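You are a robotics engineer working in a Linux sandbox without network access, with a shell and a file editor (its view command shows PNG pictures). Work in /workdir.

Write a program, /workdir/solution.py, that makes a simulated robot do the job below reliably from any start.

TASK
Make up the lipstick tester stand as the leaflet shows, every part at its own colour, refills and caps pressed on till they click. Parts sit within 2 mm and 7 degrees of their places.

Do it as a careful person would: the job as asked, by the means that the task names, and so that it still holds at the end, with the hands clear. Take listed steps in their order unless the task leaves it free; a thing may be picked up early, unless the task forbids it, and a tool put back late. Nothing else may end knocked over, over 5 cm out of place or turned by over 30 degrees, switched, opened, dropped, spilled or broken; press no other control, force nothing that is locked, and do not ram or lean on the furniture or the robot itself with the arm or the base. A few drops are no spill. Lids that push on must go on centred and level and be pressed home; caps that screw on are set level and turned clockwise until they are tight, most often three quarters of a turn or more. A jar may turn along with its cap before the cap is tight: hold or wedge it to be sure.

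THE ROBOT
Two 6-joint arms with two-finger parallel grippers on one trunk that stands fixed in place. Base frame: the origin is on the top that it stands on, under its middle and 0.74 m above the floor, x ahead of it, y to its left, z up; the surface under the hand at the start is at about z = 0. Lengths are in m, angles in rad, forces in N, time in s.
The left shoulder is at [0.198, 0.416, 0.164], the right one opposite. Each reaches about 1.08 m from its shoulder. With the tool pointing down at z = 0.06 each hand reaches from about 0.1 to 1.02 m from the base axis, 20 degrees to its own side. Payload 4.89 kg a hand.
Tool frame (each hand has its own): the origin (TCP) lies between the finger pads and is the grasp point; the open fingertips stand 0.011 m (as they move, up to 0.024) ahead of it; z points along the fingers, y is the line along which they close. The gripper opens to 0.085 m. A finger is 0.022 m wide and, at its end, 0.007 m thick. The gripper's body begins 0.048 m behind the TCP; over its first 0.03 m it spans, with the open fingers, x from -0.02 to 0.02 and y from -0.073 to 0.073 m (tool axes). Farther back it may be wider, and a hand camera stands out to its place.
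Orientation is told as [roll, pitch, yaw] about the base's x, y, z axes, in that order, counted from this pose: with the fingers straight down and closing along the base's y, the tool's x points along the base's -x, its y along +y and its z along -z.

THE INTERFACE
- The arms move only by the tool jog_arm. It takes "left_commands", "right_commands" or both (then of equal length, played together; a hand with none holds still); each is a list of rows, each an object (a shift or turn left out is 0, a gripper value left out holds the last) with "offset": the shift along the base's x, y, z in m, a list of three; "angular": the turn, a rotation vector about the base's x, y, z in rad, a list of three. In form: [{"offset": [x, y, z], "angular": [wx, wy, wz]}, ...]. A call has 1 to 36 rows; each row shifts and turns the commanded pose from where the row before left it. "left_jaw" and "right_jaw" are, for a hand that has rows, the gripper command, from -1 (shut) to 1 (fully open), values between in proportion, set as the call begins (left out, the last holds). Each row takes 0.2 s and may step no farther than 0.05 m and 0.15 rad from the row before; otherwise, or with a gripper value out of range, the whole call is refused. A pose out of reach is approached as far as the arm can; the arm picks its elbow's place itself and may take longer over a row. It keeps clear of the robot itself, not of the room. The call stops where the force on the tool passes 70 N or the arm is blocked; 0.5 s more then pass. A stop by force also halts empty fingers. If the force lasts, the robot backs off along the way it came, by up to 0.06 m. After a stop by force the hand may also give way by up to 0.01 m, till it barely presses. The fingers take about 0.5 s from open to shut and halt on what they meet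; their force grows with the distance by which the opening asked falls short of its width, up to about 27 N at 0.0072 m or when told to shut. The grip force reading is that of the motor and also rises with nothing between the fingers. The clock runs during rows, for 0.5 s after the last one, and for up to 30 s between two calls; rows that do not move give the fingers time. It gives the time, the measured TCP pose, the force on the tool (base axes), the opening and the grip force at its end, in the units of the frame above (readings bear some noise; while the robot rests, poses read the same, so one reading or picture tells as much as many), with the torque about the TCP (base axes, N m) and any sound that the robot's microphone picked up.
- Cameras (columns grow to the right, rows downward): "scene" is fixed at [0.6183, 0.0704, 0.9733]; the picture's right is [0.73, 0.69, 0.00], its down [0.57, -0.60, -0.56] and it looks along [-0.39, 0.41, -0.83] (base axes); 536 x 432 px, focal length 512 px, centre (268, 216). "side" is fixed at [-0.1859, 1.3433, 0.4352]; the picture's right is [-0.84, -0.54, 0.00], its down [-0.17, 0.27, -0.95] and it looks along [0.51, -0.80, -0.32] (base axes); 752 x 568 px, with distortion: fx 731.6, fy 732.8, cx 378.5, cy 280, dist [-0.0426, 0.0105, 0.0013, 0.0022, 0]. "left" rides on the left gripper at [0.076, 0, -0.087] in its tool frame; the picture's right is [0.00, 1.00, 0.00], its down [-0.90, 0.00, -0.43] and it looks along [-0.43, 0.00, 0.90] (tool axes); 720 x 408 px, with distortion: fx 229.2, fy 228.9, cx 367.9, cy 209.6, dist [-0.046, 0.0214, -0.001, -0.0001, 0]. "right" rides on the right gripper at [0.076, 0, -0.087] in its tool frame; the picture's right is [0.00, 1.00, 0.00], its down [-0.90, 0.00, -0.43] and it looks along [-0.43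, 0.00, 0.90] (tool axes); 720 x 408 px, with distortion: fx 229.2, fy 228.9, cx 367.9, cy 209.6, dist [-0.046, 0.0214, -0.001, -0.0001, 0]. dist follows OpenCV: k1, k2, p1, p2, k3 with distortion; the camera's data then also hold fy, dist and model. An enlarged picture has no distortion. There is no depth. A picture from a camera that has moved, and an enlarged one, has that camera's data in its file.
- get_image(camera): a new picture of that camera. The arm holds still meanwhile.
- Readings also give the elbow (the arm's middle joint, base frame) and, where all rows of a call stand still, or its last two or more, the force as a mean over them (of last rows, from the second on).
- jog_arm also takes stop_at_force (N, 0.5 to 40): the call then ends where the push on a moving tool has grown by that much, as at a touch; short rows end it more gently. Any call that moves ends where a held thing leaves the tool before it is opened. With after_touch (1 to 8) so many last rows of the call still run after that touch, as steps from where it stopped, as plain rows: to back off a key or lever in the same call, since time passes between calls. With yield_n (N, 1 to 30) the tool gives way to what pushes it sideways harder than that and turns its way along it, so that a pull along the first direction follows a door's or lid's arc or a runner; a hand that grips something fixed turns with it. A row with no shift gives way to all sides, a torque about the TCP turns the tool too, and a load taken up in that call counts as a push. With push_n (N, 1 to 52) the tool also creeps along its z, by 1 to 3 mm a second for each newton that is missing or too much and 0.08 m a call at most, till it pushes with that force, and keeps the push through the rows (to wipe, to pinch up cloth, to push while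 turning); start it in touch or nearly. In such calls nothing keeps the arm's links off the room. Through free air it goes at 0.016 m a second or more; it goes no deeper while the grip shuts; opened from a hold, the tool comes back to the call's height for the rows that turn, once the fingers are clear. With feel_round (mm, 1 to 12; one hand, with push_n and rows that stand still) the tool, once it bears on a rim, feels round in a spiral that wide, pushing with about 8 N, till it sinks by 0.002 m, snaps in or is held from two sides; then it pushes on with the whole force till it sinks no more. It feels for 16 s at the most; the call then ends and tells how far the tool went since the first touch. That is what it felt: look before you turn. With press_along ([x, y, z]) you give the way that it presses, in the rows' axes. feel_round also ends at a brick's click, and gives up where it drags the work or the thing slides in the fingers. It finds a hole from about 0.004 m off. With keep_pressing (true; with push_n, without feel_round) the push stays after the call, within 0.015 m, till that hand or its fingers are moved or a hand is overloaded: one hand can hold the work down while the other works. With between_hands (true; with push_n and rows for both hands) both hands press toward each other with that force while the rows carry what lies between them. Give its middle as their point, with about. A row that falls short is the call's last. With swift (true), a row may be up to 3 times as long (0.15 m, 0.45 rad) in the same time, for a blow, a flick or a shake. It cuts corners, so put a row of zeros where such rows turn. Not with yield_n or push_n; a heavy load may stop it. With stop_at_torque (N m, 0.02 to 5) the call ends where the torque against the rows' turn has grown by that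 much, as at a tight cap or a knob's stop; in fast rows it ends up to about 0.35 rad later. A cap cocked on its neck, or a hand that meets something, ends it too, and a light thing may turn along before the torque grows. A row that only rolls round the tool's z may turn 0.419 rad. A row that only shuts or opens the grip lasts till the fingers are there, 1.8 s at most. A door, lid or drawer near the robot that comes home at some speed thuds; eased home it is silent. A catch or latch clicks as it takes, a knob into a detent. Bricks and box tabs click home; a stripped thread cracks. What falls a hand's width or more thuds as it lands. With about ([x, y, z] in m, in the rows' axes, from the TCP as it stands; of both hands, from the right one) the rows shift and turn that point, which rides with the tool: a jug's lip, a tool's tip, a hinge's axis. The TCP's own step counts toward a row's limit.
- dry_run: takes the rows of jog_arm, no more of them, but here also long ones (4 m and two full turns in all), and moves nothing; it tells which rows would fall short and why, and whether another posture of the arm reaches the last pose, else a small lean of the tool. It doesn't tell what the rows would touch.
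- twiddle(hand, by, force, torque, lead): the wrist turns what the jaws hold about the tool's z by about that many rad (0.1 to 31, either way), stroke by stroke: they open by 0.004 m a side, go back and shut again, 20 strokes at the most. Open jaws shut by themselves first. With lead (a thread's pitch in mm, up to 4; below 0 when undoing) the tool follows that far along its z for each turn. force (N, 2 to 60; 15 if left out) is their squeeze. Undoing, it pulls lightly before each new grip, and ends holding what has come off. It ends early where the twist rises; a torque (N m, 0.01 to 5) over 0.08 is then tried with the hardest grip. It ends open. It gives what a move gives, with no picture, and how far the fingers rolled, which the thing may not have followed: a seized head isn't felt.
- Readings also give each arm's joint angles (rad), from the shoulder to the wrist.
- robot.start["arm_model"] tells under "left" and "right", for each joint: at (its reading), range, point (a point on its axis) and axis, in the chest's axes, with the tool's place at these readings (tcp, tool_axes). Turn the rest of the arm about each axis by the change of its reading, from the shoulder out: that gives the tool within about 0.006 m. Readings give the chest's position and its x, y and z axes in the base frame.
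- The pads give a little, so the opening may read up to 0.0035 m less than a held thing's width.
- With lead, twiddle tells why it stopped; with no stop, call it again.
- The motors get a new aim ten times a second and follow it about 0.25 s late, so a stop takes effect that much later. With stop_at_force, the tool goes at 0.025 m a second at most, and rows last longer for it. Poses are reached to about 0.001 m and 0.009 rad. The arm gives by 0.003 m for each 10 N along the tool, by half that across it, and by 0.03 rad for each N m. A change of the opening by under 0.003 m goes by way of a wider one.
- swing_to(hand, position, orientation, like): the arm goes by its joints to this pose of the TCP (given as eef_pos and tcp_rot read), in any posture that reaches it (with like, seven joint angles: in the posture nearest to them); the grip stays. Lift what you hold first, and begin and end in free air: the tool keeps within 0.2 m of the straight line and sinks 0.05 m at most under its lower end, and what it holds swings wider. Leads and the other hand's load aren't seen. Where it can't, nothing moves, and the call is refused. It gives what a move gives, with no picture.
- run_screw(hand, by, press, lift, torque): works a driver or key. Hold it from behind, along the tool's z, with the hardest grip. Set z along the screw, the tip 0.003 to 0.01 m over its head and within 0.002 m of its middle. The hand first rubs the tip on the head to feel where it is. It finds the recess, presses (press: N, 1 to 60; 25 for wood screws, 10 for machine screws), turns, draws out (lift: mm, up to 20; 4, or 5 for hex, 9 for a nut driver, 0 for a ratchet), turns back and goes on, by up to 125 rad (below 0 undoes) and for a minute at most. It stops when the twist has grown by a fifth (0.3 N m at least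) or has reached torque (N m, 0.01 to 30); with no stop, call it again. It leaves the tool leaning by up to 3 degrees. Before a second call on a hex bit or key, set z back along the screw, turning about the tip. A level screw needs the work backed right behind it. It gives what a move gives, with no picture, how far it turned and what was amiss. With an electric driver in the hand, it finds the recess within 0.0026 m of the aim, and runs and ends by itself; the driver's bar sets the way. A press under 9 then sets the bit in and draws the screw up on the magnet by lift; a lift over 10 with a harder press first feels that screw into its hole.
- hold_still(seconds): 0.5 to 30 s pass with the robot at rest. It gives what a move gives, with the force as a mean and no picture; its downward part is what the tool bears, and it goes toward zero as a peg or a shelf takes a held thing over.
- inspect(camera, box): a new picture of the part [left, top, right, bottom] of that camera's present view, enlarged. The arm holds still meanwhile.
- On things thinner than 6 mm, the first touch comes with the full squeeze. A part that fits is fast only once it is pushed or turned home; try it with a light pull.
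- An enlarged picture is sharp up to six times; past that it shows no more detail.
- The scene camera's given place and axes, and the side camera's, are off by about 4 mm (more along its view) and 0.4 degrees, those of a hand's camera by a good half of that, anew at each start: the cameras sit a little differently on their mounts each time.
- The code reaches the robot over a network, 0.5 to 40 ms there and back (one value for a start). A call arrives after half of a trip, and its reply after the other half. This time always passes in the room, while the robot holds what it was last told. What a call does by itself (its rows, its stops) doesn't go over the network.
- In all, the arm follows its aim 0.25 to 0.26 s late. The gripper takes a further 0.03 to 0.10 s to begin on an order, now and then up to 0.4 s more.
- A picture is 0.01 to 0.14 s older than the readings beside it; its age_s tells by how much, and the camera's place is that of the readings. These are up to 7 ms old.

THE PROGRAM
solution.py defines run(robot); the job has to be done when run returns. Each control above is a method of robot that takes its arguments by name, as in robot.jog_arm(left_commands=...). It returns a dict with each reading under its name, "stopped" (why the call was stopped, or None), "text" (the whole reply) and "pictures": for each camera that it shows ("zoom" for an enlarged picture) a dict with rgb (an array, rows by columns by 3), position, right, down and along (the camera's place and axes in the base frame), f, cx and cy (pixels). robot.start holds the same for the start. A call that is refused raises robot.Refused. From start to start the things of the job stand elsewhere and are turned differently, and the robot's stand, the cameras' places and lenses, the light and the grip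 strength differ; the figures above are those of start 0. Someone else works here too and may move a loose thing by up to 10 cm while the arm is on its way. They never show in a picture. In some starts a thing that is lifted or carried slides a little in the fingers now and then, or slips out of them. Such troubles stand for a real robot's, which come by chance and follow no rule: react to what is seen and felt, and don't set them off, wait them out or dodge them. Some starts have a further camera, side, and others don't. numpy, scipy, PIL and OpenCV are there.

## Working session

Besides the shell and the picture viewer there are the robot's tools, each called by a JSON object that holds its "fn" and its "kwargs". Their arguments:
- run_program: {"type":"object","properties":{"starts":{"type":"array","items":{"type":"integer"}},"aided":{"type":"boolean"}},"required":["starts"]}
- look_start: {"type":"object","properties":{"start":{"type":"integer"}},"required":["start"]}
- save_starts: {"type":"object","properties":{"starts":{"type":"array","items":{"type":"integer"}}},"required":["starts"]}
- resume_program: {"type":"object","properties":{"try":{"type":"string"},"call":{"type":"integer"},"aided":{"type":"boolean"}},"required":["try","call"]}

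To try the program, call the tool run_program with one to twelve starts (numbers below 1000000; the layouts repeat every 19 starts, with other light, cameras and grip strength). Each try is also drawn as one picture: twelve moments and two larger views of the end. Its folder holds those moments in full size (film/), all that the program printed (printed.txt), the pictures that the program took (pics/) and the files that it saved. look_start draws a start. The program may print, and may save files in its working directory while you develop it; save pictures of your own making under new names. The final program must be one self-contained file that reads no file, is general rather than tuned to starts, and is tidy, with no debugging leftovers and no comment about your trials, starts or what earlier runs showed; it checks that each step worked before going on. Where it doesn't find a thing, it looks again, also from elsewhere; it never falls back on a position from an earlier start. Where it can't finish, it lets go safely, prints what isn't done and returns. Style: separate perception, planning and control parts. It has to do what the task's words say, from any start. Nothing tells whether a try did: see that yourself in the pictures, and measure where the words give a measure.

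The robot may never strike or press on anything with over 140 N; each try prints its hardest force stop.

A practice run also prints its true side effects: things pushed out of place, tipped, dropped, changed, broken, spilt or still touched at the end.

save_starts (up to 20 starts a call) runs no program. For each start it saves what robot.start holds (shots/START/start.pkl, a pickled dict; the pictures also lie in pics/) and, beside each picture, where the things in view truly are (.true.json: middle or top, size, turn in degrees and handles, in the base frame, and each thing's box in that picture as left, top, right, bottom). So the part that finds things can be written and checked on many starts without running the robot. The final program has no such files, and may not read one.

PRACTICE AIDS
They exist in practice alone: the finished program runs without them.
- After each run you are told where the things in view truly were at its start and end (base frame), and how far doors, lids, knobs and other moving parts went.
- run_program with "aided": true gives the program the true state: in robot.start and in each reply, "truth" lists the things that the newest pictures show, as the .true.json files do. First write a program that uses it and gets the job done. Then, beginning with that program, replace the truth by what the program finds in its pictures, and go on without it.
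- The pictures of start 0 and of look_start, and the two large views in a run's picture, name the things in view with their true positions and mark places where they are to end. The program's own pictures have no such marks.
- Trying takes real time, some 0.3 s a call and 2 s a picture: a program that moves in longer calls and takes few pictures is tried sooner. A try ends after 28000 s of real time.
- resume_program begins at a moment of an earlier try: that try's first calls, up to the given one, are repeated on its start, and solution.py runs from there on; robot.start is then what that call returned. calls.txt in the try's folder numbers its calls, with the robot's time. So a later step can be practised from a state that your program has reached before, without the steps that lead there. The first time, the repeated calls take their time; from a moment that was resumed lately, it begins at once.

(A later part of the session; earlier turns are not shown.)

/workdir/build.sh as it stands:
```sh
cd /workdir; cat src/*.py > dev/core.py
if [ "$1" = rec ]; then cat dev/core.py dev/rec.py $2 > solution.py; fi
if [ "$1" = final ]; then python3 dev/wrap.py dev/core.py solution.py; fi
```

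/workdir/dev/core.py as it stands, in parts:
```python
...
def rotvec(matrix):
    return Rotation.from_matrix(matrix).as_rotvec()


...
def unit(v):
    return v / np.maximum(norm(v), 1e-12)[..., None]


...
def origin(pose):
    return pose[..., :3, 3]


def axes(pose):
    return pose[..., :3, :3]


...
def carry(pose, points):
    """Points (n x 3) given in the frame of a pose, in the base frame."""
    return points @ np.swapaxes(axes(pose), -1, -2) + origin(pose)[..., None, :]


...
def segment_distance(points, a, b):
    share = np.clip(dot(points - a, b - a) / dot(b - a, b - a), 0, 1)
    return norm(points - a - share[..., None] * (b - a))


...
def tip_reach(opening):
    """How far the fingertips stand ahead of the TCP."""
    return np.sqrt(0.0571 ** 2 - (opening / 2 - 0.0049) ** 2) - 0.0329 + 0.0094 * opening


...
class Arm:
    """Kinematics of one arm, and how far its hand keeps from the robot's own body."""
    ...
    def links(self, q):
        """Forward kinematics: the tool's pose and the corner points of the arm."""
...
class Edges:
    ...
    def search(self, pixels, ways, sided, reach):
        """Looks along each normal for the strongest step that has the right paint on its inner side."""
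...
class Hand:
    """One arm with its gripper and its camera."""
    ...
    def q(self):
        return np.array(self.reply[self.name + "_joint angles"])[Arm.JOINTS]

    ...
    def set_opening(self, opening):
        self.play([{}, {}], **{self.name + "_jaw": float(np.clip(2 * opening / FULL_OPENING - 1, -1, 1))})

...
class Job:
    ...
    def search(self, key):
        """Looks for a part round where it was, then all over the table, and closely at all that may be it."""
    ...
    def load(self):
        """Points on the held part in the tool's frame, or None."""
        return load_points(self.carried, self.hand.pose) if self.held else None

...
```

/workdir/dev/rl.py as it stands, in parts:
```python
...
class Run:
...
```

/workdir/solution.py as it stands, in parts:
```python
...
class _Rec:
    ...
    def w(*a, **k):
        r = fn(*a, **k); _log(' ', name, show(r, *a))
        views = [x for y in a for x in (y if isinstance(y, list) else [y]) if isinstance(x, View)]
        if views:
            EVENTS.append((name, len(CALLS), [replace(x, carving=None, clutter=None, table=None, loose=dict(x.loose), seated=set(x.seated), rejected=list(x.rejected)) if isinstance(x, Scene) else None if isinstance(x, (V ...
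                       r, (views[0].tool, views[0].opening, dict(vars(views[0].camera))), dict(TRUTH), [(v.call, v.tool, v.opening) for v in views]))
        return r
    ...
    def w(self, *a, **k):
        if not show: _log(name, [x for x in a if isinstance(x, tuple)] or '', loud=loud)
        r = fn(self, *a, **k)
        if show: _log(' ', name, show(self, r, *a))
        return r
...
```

View /workdir/v/a.png

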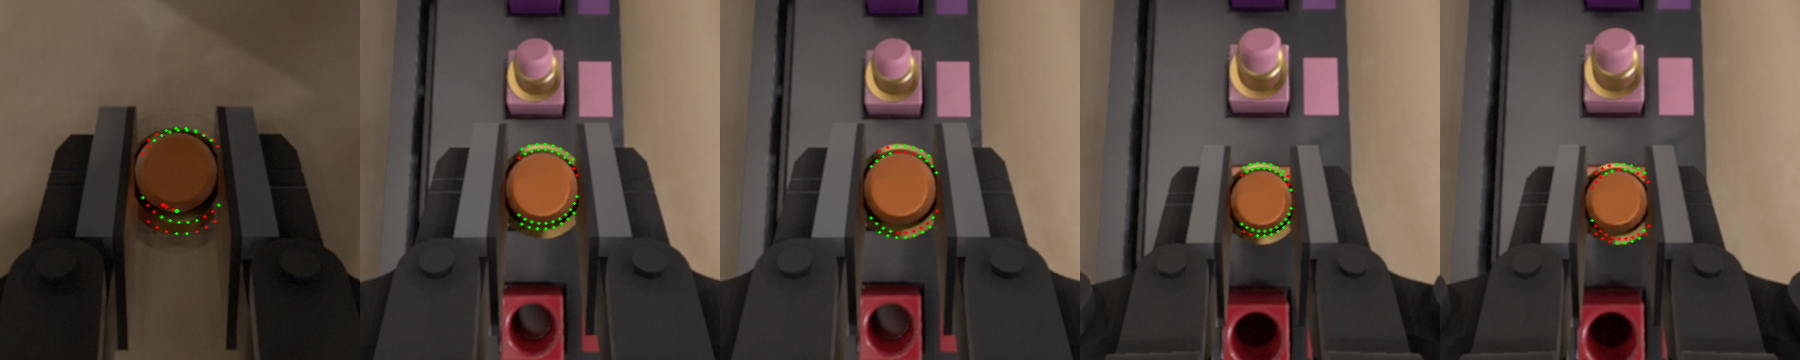

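```bash
cd /workdir; cat col3.py | head -60; ls runs | head -30 | tr '\n' ' '; python3 - <<'E'
import pickle
d=pickle.load(open('/workdir/dev/col.pkl','rb')); print(type(d),len(d)); print(d[0] if isinstance(d,list) else [ (x.shape if hasattr(x,'shape') else x[:3]) for x in d])
E
cat dev/c4.py | head -50
```

```text
from col2 import *
from hm import boxes,tipz
import itertools
def cloud(bs): return np.concatenate([np.array(list(itertools.product(*[np.linspace(a,b,3) for a,b in bx]))) for bx in bs])
F=[]
for d in S:
    if d['hand']!='left' or d['why']!="robot's body": continue
    q,u,l,d2,d3,sh,el,w1,w2,c,e=links(L,d['p'],d['R']); p=d['p'];R=d['R']; w=d['w']; B=boxes(w); b=L.base
    G=dict(tip=cloud([B[i] for i in(0,1,4,5)]),kn=cloud([B[i] for i in(2,3,6,7,9)]),cam=cloud([B[10]]),box=cloud([B[11]]))
    G={k:v@R.T+p for k,v in G.items()}
    G['body']=line(p-0.14*R[:,2],p-0.09*R[:,2]);G['w3']=line(c-0.02*R[:,2],c+0.1*R[:,2]);G['w2']=line(w2-0.02*e,w2+0.1*e);G['w1']=line(w1-0.02*l,w1+0.12*l);G['fore']=line(el+.2*d3,el+.39*d3)
    d['G']=G; d['seg']=dict(sh=(sh-0.1*l,sh+0.02*l),up=(sh,sh+.4*d2)); d['tilt']=np.degrees(np.arccos(-R[2,2])); F.append(d)
rad=dict(tip=0,kn=0,cam=0,box=0,body=.038,w3=.04,w2=.04,w1=.04,fore=.038)
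for z0 in (0.063,):
  res=collections.defaultdict(list)
  for d in F:
    seg=dict(d['seg'],col=(L.base+Z*(z0-.164),L.base+Z*.02)); r=dict(sh=.06,up=.05,col=.06)
    c=sorted((pseg(P,*s).min()-rad[k]-r[j]-(0.012 if k in('tip','kn','cam','box') and 0 else 0)+(0.012 if k=='cam' else 0),k,j) for k,P in d['G'].items() for j,s in seg.items())
    res[c[0][1:]].append(c[0][0])
  for k,v in sorted(res.items()): print(k,len(v),np.percentile(v,[0,10,50,90,100]))
002_start0 003_start0 005_start0 006_start0 007_start0 008_start0 009_start0 009_start1 009_start2 009_start3 009_start4 009_start5 009_start6 009_start7 009_start8 009_start9 010_start10 010_start11 010_start12 010_start13 010_start14 010_start15 010_start16 010_start17 010_start18 010_start7 011_start11 011_start2 011_start9 012_start0 <class 'numpy.ndarray'> 1556
[(6,), (6,), (6,), (6,), (6,), (6,), (6,), (6,), (6,), (6,), (6,), (6,), (6,), (6,), (6,), (6,), (6,), (6,), (6,), (6,), (6,), (6,), (6,), (6,), (6,), (6,), (6,), (6,), (6,), (6,), (6,), (6,), (6,), (6,), (6,), (6,), (6,), (6,), (6,), (6,), (6,), (6,), (6,), (6,), (6,), (6,), (6,), (6,), (6,), (6,), (6,), (6,), (6,), (6,), (6,), (6,), (6,), (6,), (6,), (6,), (6,), (6,), (6,), (6,), (6,), (6,), (6,), (6,), (6,), (6,), (6,), (6,), (6,), (6,), (6,), (6,), (6,), (6,), (6,), (6,), (6,), (6,), (6,), (6,), (6,), (6,), (6,), (6,), (6,), (6,), (6,), (6,), (6,), (6,), (6,), (6,), (6,), (6,), (6,), (6,), (6,), (6,), (6,), (6,), (6,), (6,), (6,), (6,), (6,), (6,), (6,), (6,), (6,), (6,), (6,), (6,), (6,), (6,), (6,), (6,), (6,), (6,), (6,), (6,), (6,), (6,), (6,), (6,), (6,), (6,), (6,), (6,), (6,), (6,), (6,), (6,), (6,), (6,), (6,), (6,), (6,), (6,), (6,), (6,), (6,), (6,), (6,), (6,), (6,), (6,), (6,), (6,), (6,), (6,), (6,), (6,), (6,), (6,), (6,), (6,), (6,), (6,), (6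,), (6,), (6,), (6,), (6,), (6,), (6,), (6,), (6,), (6,), (6,), (6,), (6,), (6,), (6,), (6,), (6,), (6,), (6,), (6,), (6,), (6,), (6,), (6,), (6,), (6,), (6,), (6,), (6,), (6,), (6,), (6,), (6,), (6,), (6,), (6,), (6,), (6,), (6,), (6,), (6,), (6,), (6,), (6,), (6,), (6,), (6,), (6,), (6,), (6,), (6,), (6,), (6,), (6,), (6,), (6,), (6,), (6,), (6,), (6,), (6,), (6,), (6,), (6,), (6,), (6,), (6,), (6,), (6,), (6,), (6,), (6,), (6,), (6,), (6,), (6,), (6,), (6,), (6,), (6,), (6,), (6,), (6,), (6,), (6,), (6,), (6,), (6,), (6,), (6,), (6,), (6,), (6,), (6,), (6,), (6,), (6,), (6,), (6,), (6,), (6,), (6,), (6,), (6,), (6,), (6,), (6,), (6,), (6,), (6,), (6,), (6,), (6,), (6,), (6,), (6,), (6,), (6,), (6,), (6,), (6,), (6,), (6,), (6,), (6,), (6,), (6,), (6,), (6,), (6,), (6,), (6,), (6,), (6,), (6,), (6,), (6,), (6,), (6,), (6,), (6,), (6,), (6,), (6,), (6,), (6,), (6,), (6,), (6,), (6,), (6,), (6,), (6,), (6,), (6,), (6,), (6,), (6,), (6,), (6,), (6,), (6,), (6,), (6,), (6,), (6,), (6,), (6,), (6,), (6,), (6,), (6,), (6,), (6,), (6,), (6,), (6,), (6,), (6,), (6,), (6,), (6,), (6,), (6,), (6,), (6,), (6,), (6,), (6,), (6,), (6,), (6,), (6,), (6,), (6,), (6,), (6,), (6,), (6,), (6,), (6,), (6,), (6,), (6,), (6,), (6,), (6,), (6,), (6,), (6,), (6,), (6,), (6,), (6,), (6,), (6,), (6,), (6,), (6,), (6,), (6,), (6,), (6,), (6,), (6,), (6,), (6,), (6,), (6,), (6,), (6,), (6,), (6,), (6,), (6,), (6,), (6,), (6,), (6,), (6,), (6,), (6,), (6,), (6,), (6,), (6,), (6,), (6,), (6,), (6,), (6,), (6,), (6,), (6,), (6,), (6,), (6,), (6,), (6,), (6,), (6,), (6,), (6,), (6,), (6,), (6,), (6,), (6,), (6,), (6,), (6,), (6,), (6,), (6,), (6,), (6,), (6,), (6,), (6,), (6,), (6,), (6,), (6,), (6,), (6,), (6,), (6,), (6,), (6,), (6,), (6,), (6,), (6,), (6,), (6,), (6,), (6,), (6,), (6,), (6,), (6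,), (6,), (6,), (6,), (6,), (6,), (6,), (6,), (6,), (6,), (6,), (6,), (6,), (6,), (6,), (6,), (6,), (6,), (6,), (6,), (6,), (6,), (6,), (6,), (6,), (6,), (6,), (6,), (6,), (6,), (6,), (6,), (6,), (6,), (6,), (6,), (6,), (6,), (6,), (6,), (6,), (6,), (6,), (6,), (6,), (6,), (6,), (6,), (6,), (6,), (6,), (6,), (6,), (6,), (6,), (6,), (6,), (6,), (6,), (6,), (6,), (6,), (6,), (6,), (6,), (6,), (6,), (6,), (6,), (6,), (6,), (6,), (6,), (6,), (6,), (6,), (6,), (6,), (6,), (6,), (6,), (6,), (6,), (6,), (6,), (6,), (6,), (6,), (6,), (6,), (6,), (6,), (6,), (6,), (6,), (6,), (6,), (6,), (6,), (6,), (6,), (6,), (6,), (6,), (6,), (6,), (6,), (6,), (6,), (6,), (6,), (6,), (6,), (6,), (6,), (6,), (6,), (6,), (6,), (6,), (6,), (6,), (6,), (6,), (6,), (6,), (6,), (6,), (6,), (6,), (6,), (6,), (6,), (6,), (6,), (6,), (6,), (6,), (6,), (6,), (6,), (6,), (6,), (6,), (6,), (6,), (6,), (6,), (6,), (6,), (6,), (6,), (6,), (6,), (6,), (6,), (6,), (6,), (6,), (6,), (6,), (6,), (6,), (6,), (6,), (6,), (6,), (6,), (6,), (6,), (6,), (6,), (6,), (6,), (6,), (6,), (6,), (6,), (6,), (6,), (6,), (6,), (6,), (6,), (6,), (6,), (6,), (6,), (6,), (6,), (6,), (6,), (6,), (6,), (6,), (6,), (6,), (6,), (6,), (6,), (6,), (6,), (6,), (6,), (6,), (6,), (6,), (6,), (6,), (6,), (6,), (6,), (6,), (6,), (6,), (6,), (6,), (6,), (6,), (6,), (6,), (6,), (6,), (6,), (6,), (6,), (6,), (6,), (6,), (6,), (6,), (6,), (6,), (6,), (6,), (6,), (6,), (6,), (6,), (6,), (6,), (6,), (6,), (6,), (6,), (6,), (6,), (6,), (6,), (6,), (6,), (6,), (6,), (6,), (6,), (6,), (6,), (6,), (6,), (6,), (6,), (6,), (6,), (6,), (6,), (6,), (6,), (6,), (6,), (6,), (6,), (6,), (6,), (6,), (6,), (6,), (6,), (6,), (6,), (6,), (6,), (6,), (6,), (6,), (6,), (6,), (6,), (6,), (6,), (6,), (6,), (6,), (6,), (6,), (6,), (6,), (6,), (6,), (6,), (6,), (6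,), (6,), (6,), (6,), (6,), (6,), (6,), (6,), (6,), (6,), (6,), (6,), (6,), (6,), (6,), (6,), (6,), (6,), (6,), (6,), (6,), (6,), (6,), (6,), (6,), (6,), (6,), (6,), (6,), (6,), (6,), (6,), (6,), (6,), (6,), (6,), (6,), (6,), (6,), (6,), (6,), (6,), (6,), (6,), (6,), (6,), (6,), (6,), (6,), (6,), (6,), (6,), (6,), (6,), (6,), (6,), (6,), (6,), (6,), (6,), (6,), (6,), (6,), (6,), (6,), (6,), (6,), (6,), (6,), (6,), (6,), (6,), (6,), (6,), (6,), (6,), (6,), (6,), (6,), (6,), (6,), (6,), (6,), (6,), (6,), (6,), (6,), (6,), (6,), (6,), (6,), (6,), (6,), (6,), (6,), (6,), (6,), (6,), (6,), (6,), (6,), (6,), (6,), (6,), (6,), (6,), (6,), (6,), (6,), (6,), (6,), (6,), (6,), (6,), (6,), (6,), (6,), (6,), (6,), (6,), (6,), (6,), (6,), (6,), (6,), (6,), (6,), (6,), (6,), (6,), (6,), (6,), (6,), (6,), (6,), (6,), (6,), (6,), (6,), (6,), (6,), (6,), (6,), (6,), (6,), (6,), (6,), (6,), (6,), (6,), (6,), (6,), (6,), (6,), (6,), (6,), (6,), (6,), (6,), (6,), (6,), (6,), (6,), (6,), (6,), (6,), (6,), (6,), (6,), (6,), (6,), (6,), (6,), (6,), (6,), (6,), (6,), (6,), (6,), (6,), (6,), (6,), (6,), (6,), (6,), (6,), (6,), (6,), (6,), (6,), (6,), (6,), (6,), (6,), (6,), (6,), (6,), (6,), (6,), (6,), (6,), (6,), (6,), (6,), (6,), (6,), (6,), (6,), (6,), (6,), (6,), (6,), (6,), (6,), (6,), (6,), (6,), (6,), (6,), (6,), (6,), (6,), (6,), (6,), (6,), (6,), (6,), (6,), (6,), (6,), (6,), (6,), (6,), (6,), (6,), (6,), (6,), (6,), (6,), (6,), (6,), (6,), (6,), (6,), (6,), (6,), (6,), (6,), (6,), (6,), (6,), (6,), (6,), (6,), (6,), (6,), (6,), (6,), (6,), (6,), (6,), (6,), (6,), (6,), (6,), (6,), (6,), (6,), (6,), (6,), (6,), (6,), (6,), (6,), (6,), (6,), (6,), (6,), (6,), (6,), (6,), (6,), (6,), (6,), (6,), (6,), (6,), (6,), (6,), (6,), (6,), (6,), (6,), (6,), (6,), (6,), (6,), (6,), (6,), (6,), (6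,), (6,), (6,), (6,), (6,), (6,), (6,), (6,), (6,), (6,), (6,), (6,), (6,), (6,), (6,), (6,), (6,), (6,), (6,), (6,), (6,), (6,), (6,), (6,), (6,), (6,), (6,), (6,), (6,), (6,), (6,), (6,), (6,), (6,), (6,), (6,), (6,), (6,), (6,), (6,), (6,), (6,), (6,), (6,), (6,), (6,), (6,), (6,), (6,), (6,), (6,), (6,), (6,), (6,), (6,), (6,), (6,), (6,), (6,), (6,), (6,), (6,), (6,), (6,), (6,), (6,), (6,), (6,), (6,), (6,), (6,), (6,), (6,), (6,), (6,), (6,), (6,), (6,), (6,), (6,), (6,), (6,), (6,), (6,), (6,), (6,), (6,), (6,), (6,), (6,), (6,), (6,), (6,), (6,), (6,), (6,), (6,), (6,), (6,), (6,), (6,), (6,), (6,), (6,), (6,), (6,), (6,), (6,), (6,), (6,), (6,), (6,), (6,), (6,), (6,), (6,), (6,), (6,), (6,), (6,), (6,), (6,), (6,), (6,), (6,), (6,), (6,), (6,), (6,), (6,), (6,), (6,), (6,), (6,), (6,), (6,), (6,), (6,), (6,), (6,), (6,), (6,), (6,), (6,), (6,), (6,), (6,), (6,), (6,), (6,), (6,), (6,), (6,), (6,), (6,), (6,), (6,), (6,), (6,), (6,), (6,), (6,), (6,), (6,), (6,), (6,), (6,), (6,), (6,), (6,), (6,), (6,), (6,), (6,), (6,), (6,), (6,), (6,), (6,), (6,), (6,), (6,), (6,), (6,), (6,), (6,), (6,), (6,), (6,), (6,), (6,), (6,), (6,), (6,), (6,), (6,), (6,), (6,), (6,), (6,), (6,), (6,), (6,), (6,), (6,), (6,), (6,), (6,), (6,), (6,), (6,), (6,), (6,), (6,), (6,), (6,), (6,), (6,), (6,), (6,), (6,), (6,), (6,), (6,), (6,), (6,), (6,), (6,), (6,), (6,), (6,), (6,), (6,), (6,), (6,), (6,), (6,), (6,), (6,), (6,), (6,), (6,), (6,), (6,), (6,), (6,), (6,), (6,), (6,), (6,), (6,), (6,), (6,), (6,), (6,), (6,), (6,), (6,), (6,), (6,), (6,), (6,), (6,), (6,), (6,), (6,), (6,), (6,), (6,), (6,), (6,), (6,), (6,), (6,), (6,), (6,), (6,), (6,), (6,), (6,), (6,), (6,), (6,), (6,), (6,), (6,), (6,), (6,), (6,), (6,), (6,), (6,), (6,), (6,), (6,), (6,), (6,), (6,), (6,), (6,), (6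,), (6,), (6,), (6,), (6,), (6,), (6,), (6,), (6,), (6,), (6,), (6,), (6,), (6,), (6,), (6,), (6,), (6,), (6,), (6,), (6,), (6,), (6,), (6,), (6,), (6,), (6,), (6,), (6,), (6,), (6,), (6,), (6,), (6,), (6,), (6,), (6,), (6,), (6,), (6,), (6,), (6,), (6,), (6,), (6,), (6,), (6,), (6,), (6,), (6,), (6,), (6,), (6,), (6,), (6,), (6,), (6,), (6,), (6,), (6,), (6,), (6,), (6,), (6,), (6,), (6,), (6,), (6,), (6,), (6,), (6,), (6,), (6,), (6,), (6,), (6,), (6,), (6,), (6,), (6,), (6,), (6,), (6,), (6,), (6,), (6,), (6,), (6,), (6,), (6,), (6,), (6,), (6,), (6,), (6,), (6,), (6,), (6,), (6,), (6,), (6,), (6,), (6,), (6,), (6,), (6,), (6,), (6,), (6,), (6,), (6,), (6,), (6,), (6,), (6,), (6,), (6,), (6,), (6,), (6,), (6,), (6,), (6,), (6,), (6,), (6,), (6,), (6,), (6,), (6,), (6,), (6,), (6,), (6,), (6,), (6,), (6,), (6,), (6,), (6,), (6,), (6,), (6,), (6,), (6,), (6,), (6,), (6,), (6,), (6,), (6,), (6,), (6,), (6,), (6,), (6,), (6,), (6,), (6,), (6,), (6,), (6,), (6,), (6,), (6,), (6,), (6,), (6,), (6,), (6,), (6,), (6,), (6,), (6,), (6,), (6,), (6,), (6,), (6,), (6,), (6,), (6,), (6,), (6,), (6,), (6,), (6,), (6,), (6,), (6,), (6,), (6,), (6,), (6,)]
from lib import *
from core import *
ims=[]
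for s in range(19):
    D=survey(s); cam,V=views_of(D); stand,cols=find_stand(V); calibrate(cam,stand,best_views(V,stand.middle,6)); o=[]
    bias=find_stand(V)[0].middle*0
    for c in('red','pink','purple'):
        t=D['truth'][f'{c} lipstick refill']
        if t['tilt']>10: continue
        p=np.array(t['centre'])+.018*Z; hs=[]
        for v in best_views(V,p,4):
            u,w=v.project(p[None])[0]; k=int(v.scale(p)*.005)+1
            H,S,L=[cv2.getRectSubPix(np.float32(m),(2*k+1,2*k+1),(u,w)).ravel() for m in v['tones']]; i=np.argsort(-H*(S>.06))[:max(3,len(H)//4)]
            hs.append((np.median(H[i]),np.median(S[i]),np.median(L[i])))
            if s==5 and c!='red': ims.append(cv2.resize(cv2.getRectSubPix(np.uint8(np.clip(v['balanced'][...,::-1]*130,0,255)),(50,50),(u,w)),(200,200),interpolation=cv2.INTER_CUBIC))
        o.append('%s h%.0f s%.2f l%.2f'%(c,*np.median(hs,0)))
    print(s,' | '.join(o))
mont(ims,'/workdir/v/a.png',cols=4)
```

```bash
cd /workdir; grep -l dry_run *.py dev/*.py | head; grep -n -A6 "dry_run" e2.py | cut -c1-200 | head -30; head -20 col1.py | cut -c1-220; python3 - <<'E'
import sys; sys.path.insert(0,'/workdir/dev')
from rl import *
R=Run('035_start202'); a=c.Arm('left',R.start); print(a.limits, a.sense, a.shoulder_out,a.elbow_out,a.wrist_out,a.upper,a.fore,a.wrist,a.tool)
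E
```

```text
e1.py
import pickle,re,numpy as np
from kin_core import *
np.set_printoptions(precision=3,suppress=True,linewidth=160)
st=pickle.load(open('shots/0/start.pkl','rb'));L=Arm('left',st)
D=pickle.load(open('runs/005_start0/dry.pkl','rb'))
def segd(a,b,c,d):
    t=np.linspace(0,1,40)[:,None]; P=a+t*(b-a);Q=c+t*(d-c)
    return np.linalg.norm(P[:,None]-Q[None],axis=-1).min()
def caps(s,p,R):
    q=s.ik(p,R); ph=s.s*q[0]; u=np.array([np.cos(ph),np.sin(ph),0]); l=s.s*np.array([-np.sin(ph),np.cos(ph),0]); b=s.base
    d2=np.cos(q[1])*Z+np.sin(q[1])*u; d3=np.cos(q[1]+q[2])*Z+np.sin(q[1]+q[2])*u
    sh=b+0.138*l; el=b+0.007*l+0.425*d2; w1=el+0.392*d3; w2=w1+0.127*l; c=p-0.242*R[:,2]; e=(c-w2)/0.1
    T=lambda v:p+R@np.array(v)
    A=dict(base=(b-0.164*Z,b-0.1*Z,0.076),col=(b-0.1*Z,b+0.02*Z,0.06),sh=(sh-0.1*l,sh+0.02*l,0.06),up=(sh,sh+0.4*d2,0.05))
    B=dict(fore=(el+0.2*d3,el+0.39*d3,0.038),w1=(w1-0.02*l,w1+0.12*l,0.04),w2=(w2-0.02*e,w2+0.1*e,0.04),w3=(c-0.02*R[:,2],c+0.1*R[:,2],0.04),
      body=(T([0,0,-0.14]),T([0,0,-0.085]),0.042),cam=(T([0.08,0,-0.1]),T([0.08,0,-0.1]),0.025),
      f1=(T([0,0.055,-0.05]),T([0,0.047,0.0]),0.015),f2=(T([0,-0.055,-0.05]),T([0,-0.047,0.0]),0.015))
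    return q,sorted((segd(*a[:2],*v[:2])-a[2]-v[2],k,j) for k,a in A.items() for j,v in B.items())
import collections
res=collections.defaultdict(list)
[[-2.9671  2.9671]
 [-1.6581  1.9548]
 [ 0.0349  2.8623]
 [-1.1519  4.7648]
 [-2.9671  2.9671]
 [-3.0543  3.0543]] -1.0 0.13795404 0.006948760000000009 0.13402676000000002 0.4250360276023301 0.3919443825995532 0.09993843999999999 0.24200027999999998
```

```bash
cd /workdir; grep -n "dry_run" -B8 -A8 e1.py | cut -c1-220 | head -40; python3 - <<'E'
import pickle
D=pickle.load(open('/workdir/runs/005_start0/dry.pkl','rb')); print(len(D)); 
for d in D[:400:130]: print(str(d)[-420:])
E
```

```text
10-        for i in range(n):
11-            if i%3:
12-                z=rng.uniform(0.025,0.06); ta=az+rng.uniform(-.9,.9); tilt=rng.uniform(0.4,1.15); yaw=ta
13-            else:
14-                z=rng.uniform(0.045,0.12); ta=az+rng.uniform(-1.3,1.3); tilt=rng.choice([0,0.15,0.3]); yaw=ta+rng.choice([0,np.pi]) if tilt else az+rng.uniform(-1.5,4)
15-            if yaw>az+3.3: yaw-=2*np.pi
16-            T=rv(tilt*np.array([-np.sin(ta),np.cos(ta),0])); a=base+0.38*rad+Z*0.25
17-            rows=[dict(offset=list(a-p0),angular=[0,0,float(yaw)]),dict(offset=[0,0,z-0.25],angular=list(Rot.from_matrix(T).as_rotvec())),dict(offset=list(-0.32*rad))]
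18:            r=robot.dry_run(left_commands=rows)
19-            out.append(dict(hand='left',w=w,end=base+0.06*rad+Z*z,rad=rad,R=T@rv(Z*yaw)@R0,text=r['text']))
20-    save()
21-    p0,R0=b.pose('left')
22-    for i in range(50):
23-        ang=rng.uniform(-0.6,1.9); rad=np.array([np.cos(ang),np.sin(ang),0]); z=rng.choice([0.04,0.12,0.22]); yaw=rng.uniform(-2.5,1)
24-        a=0.3*rad; a[0]=max(a[0],0.02); rad=unit(a)
25-        if a[1]>0.2: a=a*0.2/a[1]
26-        mid=np.array([0.4,0.15,0.25])
27-        rows=[dict(offset=list(mid-p0),angular=[0,0,float(yaw)]),dict(offset=list(a+Z*z-mid)),dict(offset=list(-a))]
28:        out.append(dict(hand='pole',w=0.018,end=Z*z,rad=rad,R=rv(Z*yaw)@R0,text=robot.dry_run(left_commands=rows)['text']))
29-    save()
30-    b.go('left',[0.25,0.2,0.3],yawR(0)); b.shot('scene'); b.shot('side',[500,0,752,400]); b.shot('left');b.shot('side')
31-    b.go('left',[0.42,0.6,0.3],yawR(0.5));b.go('left',[0.1,0.8,0.3],yawR(1.5)); b.go('left',[-0.1,0.75,0.3],yawR(2)); b.say('left'); b.shot('scene')
32-    b.go('right',[0.4,0.1,0.25],DOWN); p0,R0=b.pose('right'); q=b.last['left_joint angles']
33-    for i in range(50):
34-        az=rng.uniform(-1.9,-0.2); rad=np.array([np.cos(az),np.sin(az),0]); z=0.045; yaw=rng.uniform(-0.5,3); 
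35-        a=base+0.25*rad+Z*z
36-        rows=[dict(offset=list(a-p0),angular=[0,0,float(yaw)]),dict(offset=[0,0,0]),dict(offset=list(-0.19*rad))]
37:        out.append(dict(hand='right',w=0.032,q=q,end=base+0.06*rad+Z*z,rad=rad,R=rv(Z*yaw)@R0,text=robot.dry_run(right_commands=rows)['text']))
38-    save()
39-    pickle.dump(b.pics,open('pics.pkl','wb'))
260
ay([0.11717712, 0.47595335, 0.1       ]), 'rad': array([0.71471399, 0.69941684, 0.        ]), 'R': array([[ 0.04154807,  0.99913434,  0.00208137],
       [ 0.9991345 , -0.04155207,  0.00191517],
       [ 0.002     ,  0.00199999, -0.999996  ]]), 'text': 'left hand would fall short: row 4 (row 4: joint 6 at its end (1 is at the shoulder); short by 0.132 m and 0.0 rad; no clear posture reaches the last pose from here)'}
 array([0.1368261 , 0.39768967, 0.06      ]), 'rad': array([ 0.9603262 , -0.27887917,  0.        ]), 'R': array([[ 0.5487306 ,  0.82392684, -0.14156022],
       [ 0.82391619, -0.50430467,  0.25853223],
       [ 0.14162217, -0.2584983 , -0.95557406]]), 'text': "left hand would fall short: row 4 (row 4: the arm would meet the robot's body; short by 0.08 m and 0.0 rad; no clear posture reaches the last pose from here)"}
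```

```bash
cd /workdir; sh build.sh; cat dev/core.py > solution.py; cat >> solution.py <<'E'

def run(robot):
    import pickle
    hand = Hand(robot, "left"); arm = hand.arm; out = []
    for opening in (0.035, 0.085):
        hand.set_opening(opening); q = hand.q; start = hand.pose
        for pitch in np.arange(0.6, 4.3, 0.3) if opening < 0.05 else (1.5, 2.4, 3.0, 3.3):
            for roll in np.radians(np.arange(-165, 166, 30)):
                for side in (1, -1):
                    q0 = np.array([q[0], 0.25, 1.4, pitch, np.pi / 2, roll]); q1 = q0.copy(); q1[4] += side * (1.35 if side > 0 else 1.8)
                    Q = np.r_[np.linspace(q, q0, 13)[1:], np.linspace(q0, q1, 25)[1:]]
                    P = np.concatenate([start[None], arm.links(Q)["pose"]])
                    rows = [dict(offset=o.tolist(), angular=w.tolist()) for o, w in zip(np.diff(origin(P), axis=0), rotvec(axes(P[1:]) @ np.swapaxes(axes(P[:-1]), 1, 2)))]
                    try: text = robot.dry_run(left_commands=rows)["text"]
                    except robot.Refused as e: text = "REFUSED " + str(e)
                    out.append((opening, Q, text))
    pickle.dump((dict(robot.start), out), open("dry.pkl", "wb")); print(len(out))
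E
```

```text
(no output)
```

{"fn": "run_program", "kwargs": {"starts": [0], "aided": true}}

```text
start 0: the program ran to its end; ended at 17 s after 410 calls; force stops 0; side effects: none; picture: runs/036_start0/film.png
truly, at the start (base frame, m): black tester stand middle [0.293, 0.58, 0.013], turned -105.0 degrees; red lipstick case middle [0.135, 0.521, 0.018], turned 45.0 degrees; orange lipstick case middle [0.313, 0.858, 0.018], turned 140.0 degrees; pink lipstick case middle [0.297, 0.797, 0.018], turned -73.0 degrees; purple lipstick case middle [0.44, 0.567, 0.018], turned -23.0 degrees; cream header sign middle [0.434, 0.323, 0.055], turned -88.0 degrees; red lipstick refill middle [0.107, 0.288, 0.031], turned -58.0 degrees; red-topped cap middle [0.427, 0.835, 0.024], turned 105.0 degrees; orange lipstick refill middle [0.051, 0.268, 0.009], turned -17.0 degrees; orange-topped cap middle [0.47, 0.665, 0.024], turned 40.0 degrees; pink lipstick refill middle [0.368, 0.187, 0.031], turned 2.0 degrees; pink-topped cap middle [0.371, 0.779, 0.024], turned 117.0 degrees; purple lipstick refill middle [0.368, 0.258, 0.031], turned -164.0 degrees; purple-topped cap middle [0.306, 0.736, 0.024], turned 80.0 degrees; spray pump middle [0.355, 0.08, 0.057], turned -90.0 degrees; leaflet middle [0.639, -0.025, 0.133], turned -90.0 degrees
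truly, at the end (base frame, m): black tester stand middle [0.293, 0.58, 0.013], turned -105.0 degrees; red lipstick case middle [0.135, 0.521, 0.018], turned 45.0 degrees; orange lipstick case middle [0.313, 0.858, 0.018], turned 140.0 degrees; pink lipstick case middle [0.297, 0.797, 0.018], turned -73.0 degrees; purple lipstick case middle [0.44, 0.567, 0.018], turned -23.0 degrees; cream header sign middle [0.434, 0.323, 0.055], turned -88.0 degrees; red lipstick refill middle [0.107, 0.288, 0.031], turned -58.0 degrees; red-topped cap middle [0.427, 0.835, 0.024], turned 105.0 degrees; orange lipstick refill middle [0.051, 0.268, 0.009], turned -17.0 degrees; orange-topped cap middle [0.47, 0.665, 0.024], turned 40.0 degrees; pink lipstick refill middle [0.368, 0.187, 0.031], turned 2.0 degrees; pink-topped cap middle [0.371, 0.779, 0.024], turned 117.0 degrees; purple lipstick refill middle [0.368, 0.258, 0.031], turned -164.0 degrees; purple-topped cap middle [0.306, 0.736, 0.024], turned 80.0 degrees; spray pump middle [0.355, 0.08, 0.057], turned -90.0 degrees; leaflet middle [0.639, -0.025, 0.133], turned -90.0 degrees
408
```

```bash
cd /workdir; cat > dev/w1.py <<'E'
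from rl import *
import re,collections
st,D=pickle.load(open('/workdir/runs/036_start0/dry.pkl','rb'))
print(collections.Counter(re.sub(r'[\d.]+','#',t)[:110] for _,_,t in D).most_common(6))
tab=collections.defaultdict(list)
for o,Q,t in D:
    m=re.search(r"row (\d+): the arm would meet",t); side=np.sign(Q[-1,4]-np.pi/2)
    tab[o,side,round(Q[-1,3],1)].append(('%4.0f'%np.degrees(Q[int(m.group(1))-1,4]-np.pi/2) if int(m.group(1))>12 else '   e') if m else '   .' if 'short' not in t and 'REF' not in t else '   ?')
print(' '*12,''.join('%4d'%r for r in range(-165,166,30)))
for k in sorted(tab): print('%.3f %2d %.1f'%k,''.join(tab[k]))
E
cd dev; python3 w1.py
```

```text
[('every row is in reach', 305), ("left hand would fall short: row #, #, #, # (row #: the arm would meet the robot's body; short by # m and # rad", 30), ("left hand would fall short: row #, #, # (row #: the arm would meet the robot's body; short by # m and # rad; n", 15), ("left hand would fall short: row # (row #: the arm would meet the robot's body; short by # m and # rad; no clea", 11), ("left hand would fall short: row #, # (row #: the arm would meet the robot's body; short by # m and # rad; anot", 11), ("left hand would fall short: row #, #, #, #, #, # (row #: the arm would meet the robot's body; short by # m and", 8)]
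             -165-135-105 -75 -45 -15  15  45  75 105 135 165
0.035 -1 0.6    .   .   .   .   .   .   .   .   .   .   .   .
0.035 -1 0.9    .   .   .   .   .   .   .   .   .   .   .   .
0.035 -1 1.2    .   .   .   .   .   .   .   .   .   .   .   .
0.035 -1 1.5    .   .   .   .   .   .   .   .   .   .   .   .
0.035 -1 1.8    .   .   .   .   .   .   .   .   .   .   .   .
0.035 -1 2.1    .   .   .   .   .   .   .   .   .   .   .   .
0.035 -1 2.4    .   .   .   .   .   .   .   .   .   .   .   .
0.035 -1 2.7    .   .   .   .   .   .   .   .   .   .   .   .
0.035 -1 3.0    .   .   .   .   .   .   .   .   .   .   .   .
0.035 -1 3.3    .   .   .   .   .   .   .   .   .   .   .   .
0.035 -1 3.6    .   .   .   .   .   .   .   .   .   .   .   .
0.035 -1 3.9    .   .   .   .   .   .   .   .   .   .   .   .
0.035 -1 4.2    .   .   .   .   .   .   .   .   .   .   .   .
0.035  1 0.6    .  74  71  77   .   .   .  74  71  77   .   .
0.035  1 0.9    .  71  71   .   .   .   .  71  71   .   .   .
0.035  1 1.2    .  71  71   .   .   .   .  71  71  77   .   .
0.035  1 1.5    .  68  68  77   .   .   .  68  68  77   .   .
0.035  1 1.8    .  68  68  77   .   .   .  68  68  77   .   .
0.035  1 2.1    .  68  68  74   .   .   .  68  68  74   .   .
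0.035  1 2.4    .  68  68  74   .   .   .  68  68  74   .   .
0.035  1 2.7    .  68  68  74   .   .   .  68  68  74   .   .
0.035  1 3.0    .  74  68  74   .   .   .  74  68  74   .   .
0.035  1 3.3    .  77  71  77   .   .   .  77  71  77   .   .
0.035  1 3.6    .  74  74  77   .   .   .  74  74  77   .   .
0.035  1 3.9   74  71  71   .   .   .  74  71  71   .   .   .
0.035  1 4.2   68  68  68  77   .  77  68  68  68  77   .  77
0.085 -1 1.5    .   .   .   .   .   .   .   .   .   .   .   .
0.085 -1 2.4    .   .   .   .   .   .   .   .   .   .   .   .
0.085 -1 3.0    .   .   .   .   .   .   .   .   .   .   .   .
0.085 -1 3.3    .   .   .   .   .   .   .   .   .   .   .   .
0.085  1 1.5    .  61  61  71   .   .   .  61  61  71   .   .
0.085  1 2.4    .  58  58  68   .   .   .  58  58  68   .   .
0.085  1 3.0    .  58  58  71   .   .   .  58  58  71   .   .
0.085  1 3.3    .  61  61  71   .   .   .  61  61  71   .   .
```

```bash
cd /workdir; cat > dev/w2.py <<'E'
from rl import *
import re
from scipy.optimize import minimize
st,D=pickle.load(open('/workdir/runs/036_start0/dry.pkl','rb')); arm=c.Arm('left',st)
ok,bad=[],[]
for o,Q,t in D:
    m=re.search(r"row (\d+): the arm would meet",t)
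    if m: n=int(m.group(1))-1; ok.append(np.r_[o,Q[n-1]]); bad.append(np.r_[o,Q[n]])
    else: ok.append(np.r_[o,Q[-1]])
ok.append(np.r_[0.0343,-1.05,0.48,2.53,3.04,2.747,-1.592]); bad.append(np.r_[0.0343,-1.05,0.42,2.53,2.97,2.747,-1.592])
ok,bad=np.array(ok),np.array(bad)
def gaps(S,p):
    k=arm.links(S[:,1:]); half=S[:,0]/2; tip=c.tip_reach(S[:,0]); o=0*half
    B=[]
    for s in(-1,1): B+=[(o,s*(half-0.0028),tip+0.0035,o+0.0024),(o,s*(half+0.0024),tip-0.0161,o+0.0135),(o,s*(half+0.0134),tip-0.0579,o+0.0221),(o,o+s*0.0398,o-0.0797,o+0.0289)]
    B=np.array(B).transpose(2,0,1); C=c.carry(k['pose'],B[...,:3])
    a=k['wrist1']-p[0]*k['side']; d=c.unit(k['elbow']-k['wrist1'])
    g1=c.segment_distance(C,(a+p[1]*d)[:,None],(a+0.39*d)[:,None])-B[...,3]-p[2]
    g2=c.segment_distance(C,(k['wrist1']-p[3]*k['side'])[:,None],(k['wrist1']+0.08*k['side'])[:,None])-B[...,3]-p[4]
    return np.stack([g1,g2])
for p in ([0,0,.055,.02,.055],):
    G=gaps(bad,p); print(np.percentile(G.min(2),(0,25,50,75,100),axis=1).T, np.bincount(G[0].argmin(1)%4))
    print(np.percentile(gaps(ok,p).min(2),(0,5,25),axis=1).T)
def loss(p): return (np.maximum(gaps(bad,p).min((0,2)),0)**2).sum()+(np.minimum(gaps(ok,p).min((0,2)),0)**2).sum()
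for p0 in ([0,0,.055,.02,.055],[0,0.05,.04,.05,.05],[0.02,0,.05,.06,.06]):
    r=minimize(lambda p:1e6*loss(p),p0,method='Nelder-Mead'); print(r.x,r.fun,gaps(bad,r.x).min((0,2)).max(),gaps(ok,r.x).min((0,2)).min())
E
cd dev; OMP_NUM_THREADS=1 python3 w2.py
```

```text
[[-0.0181 -0.003   0.0012  0.0031  0.0162]
 [-0.0124 -0.0068 -0.003   0.0041  0.0281]] [  0   0   0 104]
[[-0.0115 -0.      0.0142]
 [-0.0081 -0.003   0.0079]]
[-0.0294 -0.0065  0.0679 -0.1568  0.1069] 479.0267890123312 0.0062503905246296815 -0.004983727709269442
[-0.0601 -0.0062  0.0899 -0.3988  0.0033] 501.7032595318253 0.005819549432028434 -0.0031929782978223215
[-0.0537  0.0168  0.0846  0.055   0.0552] 3319.679190589711 0.014701588336447219 -0.010210982813323763
```

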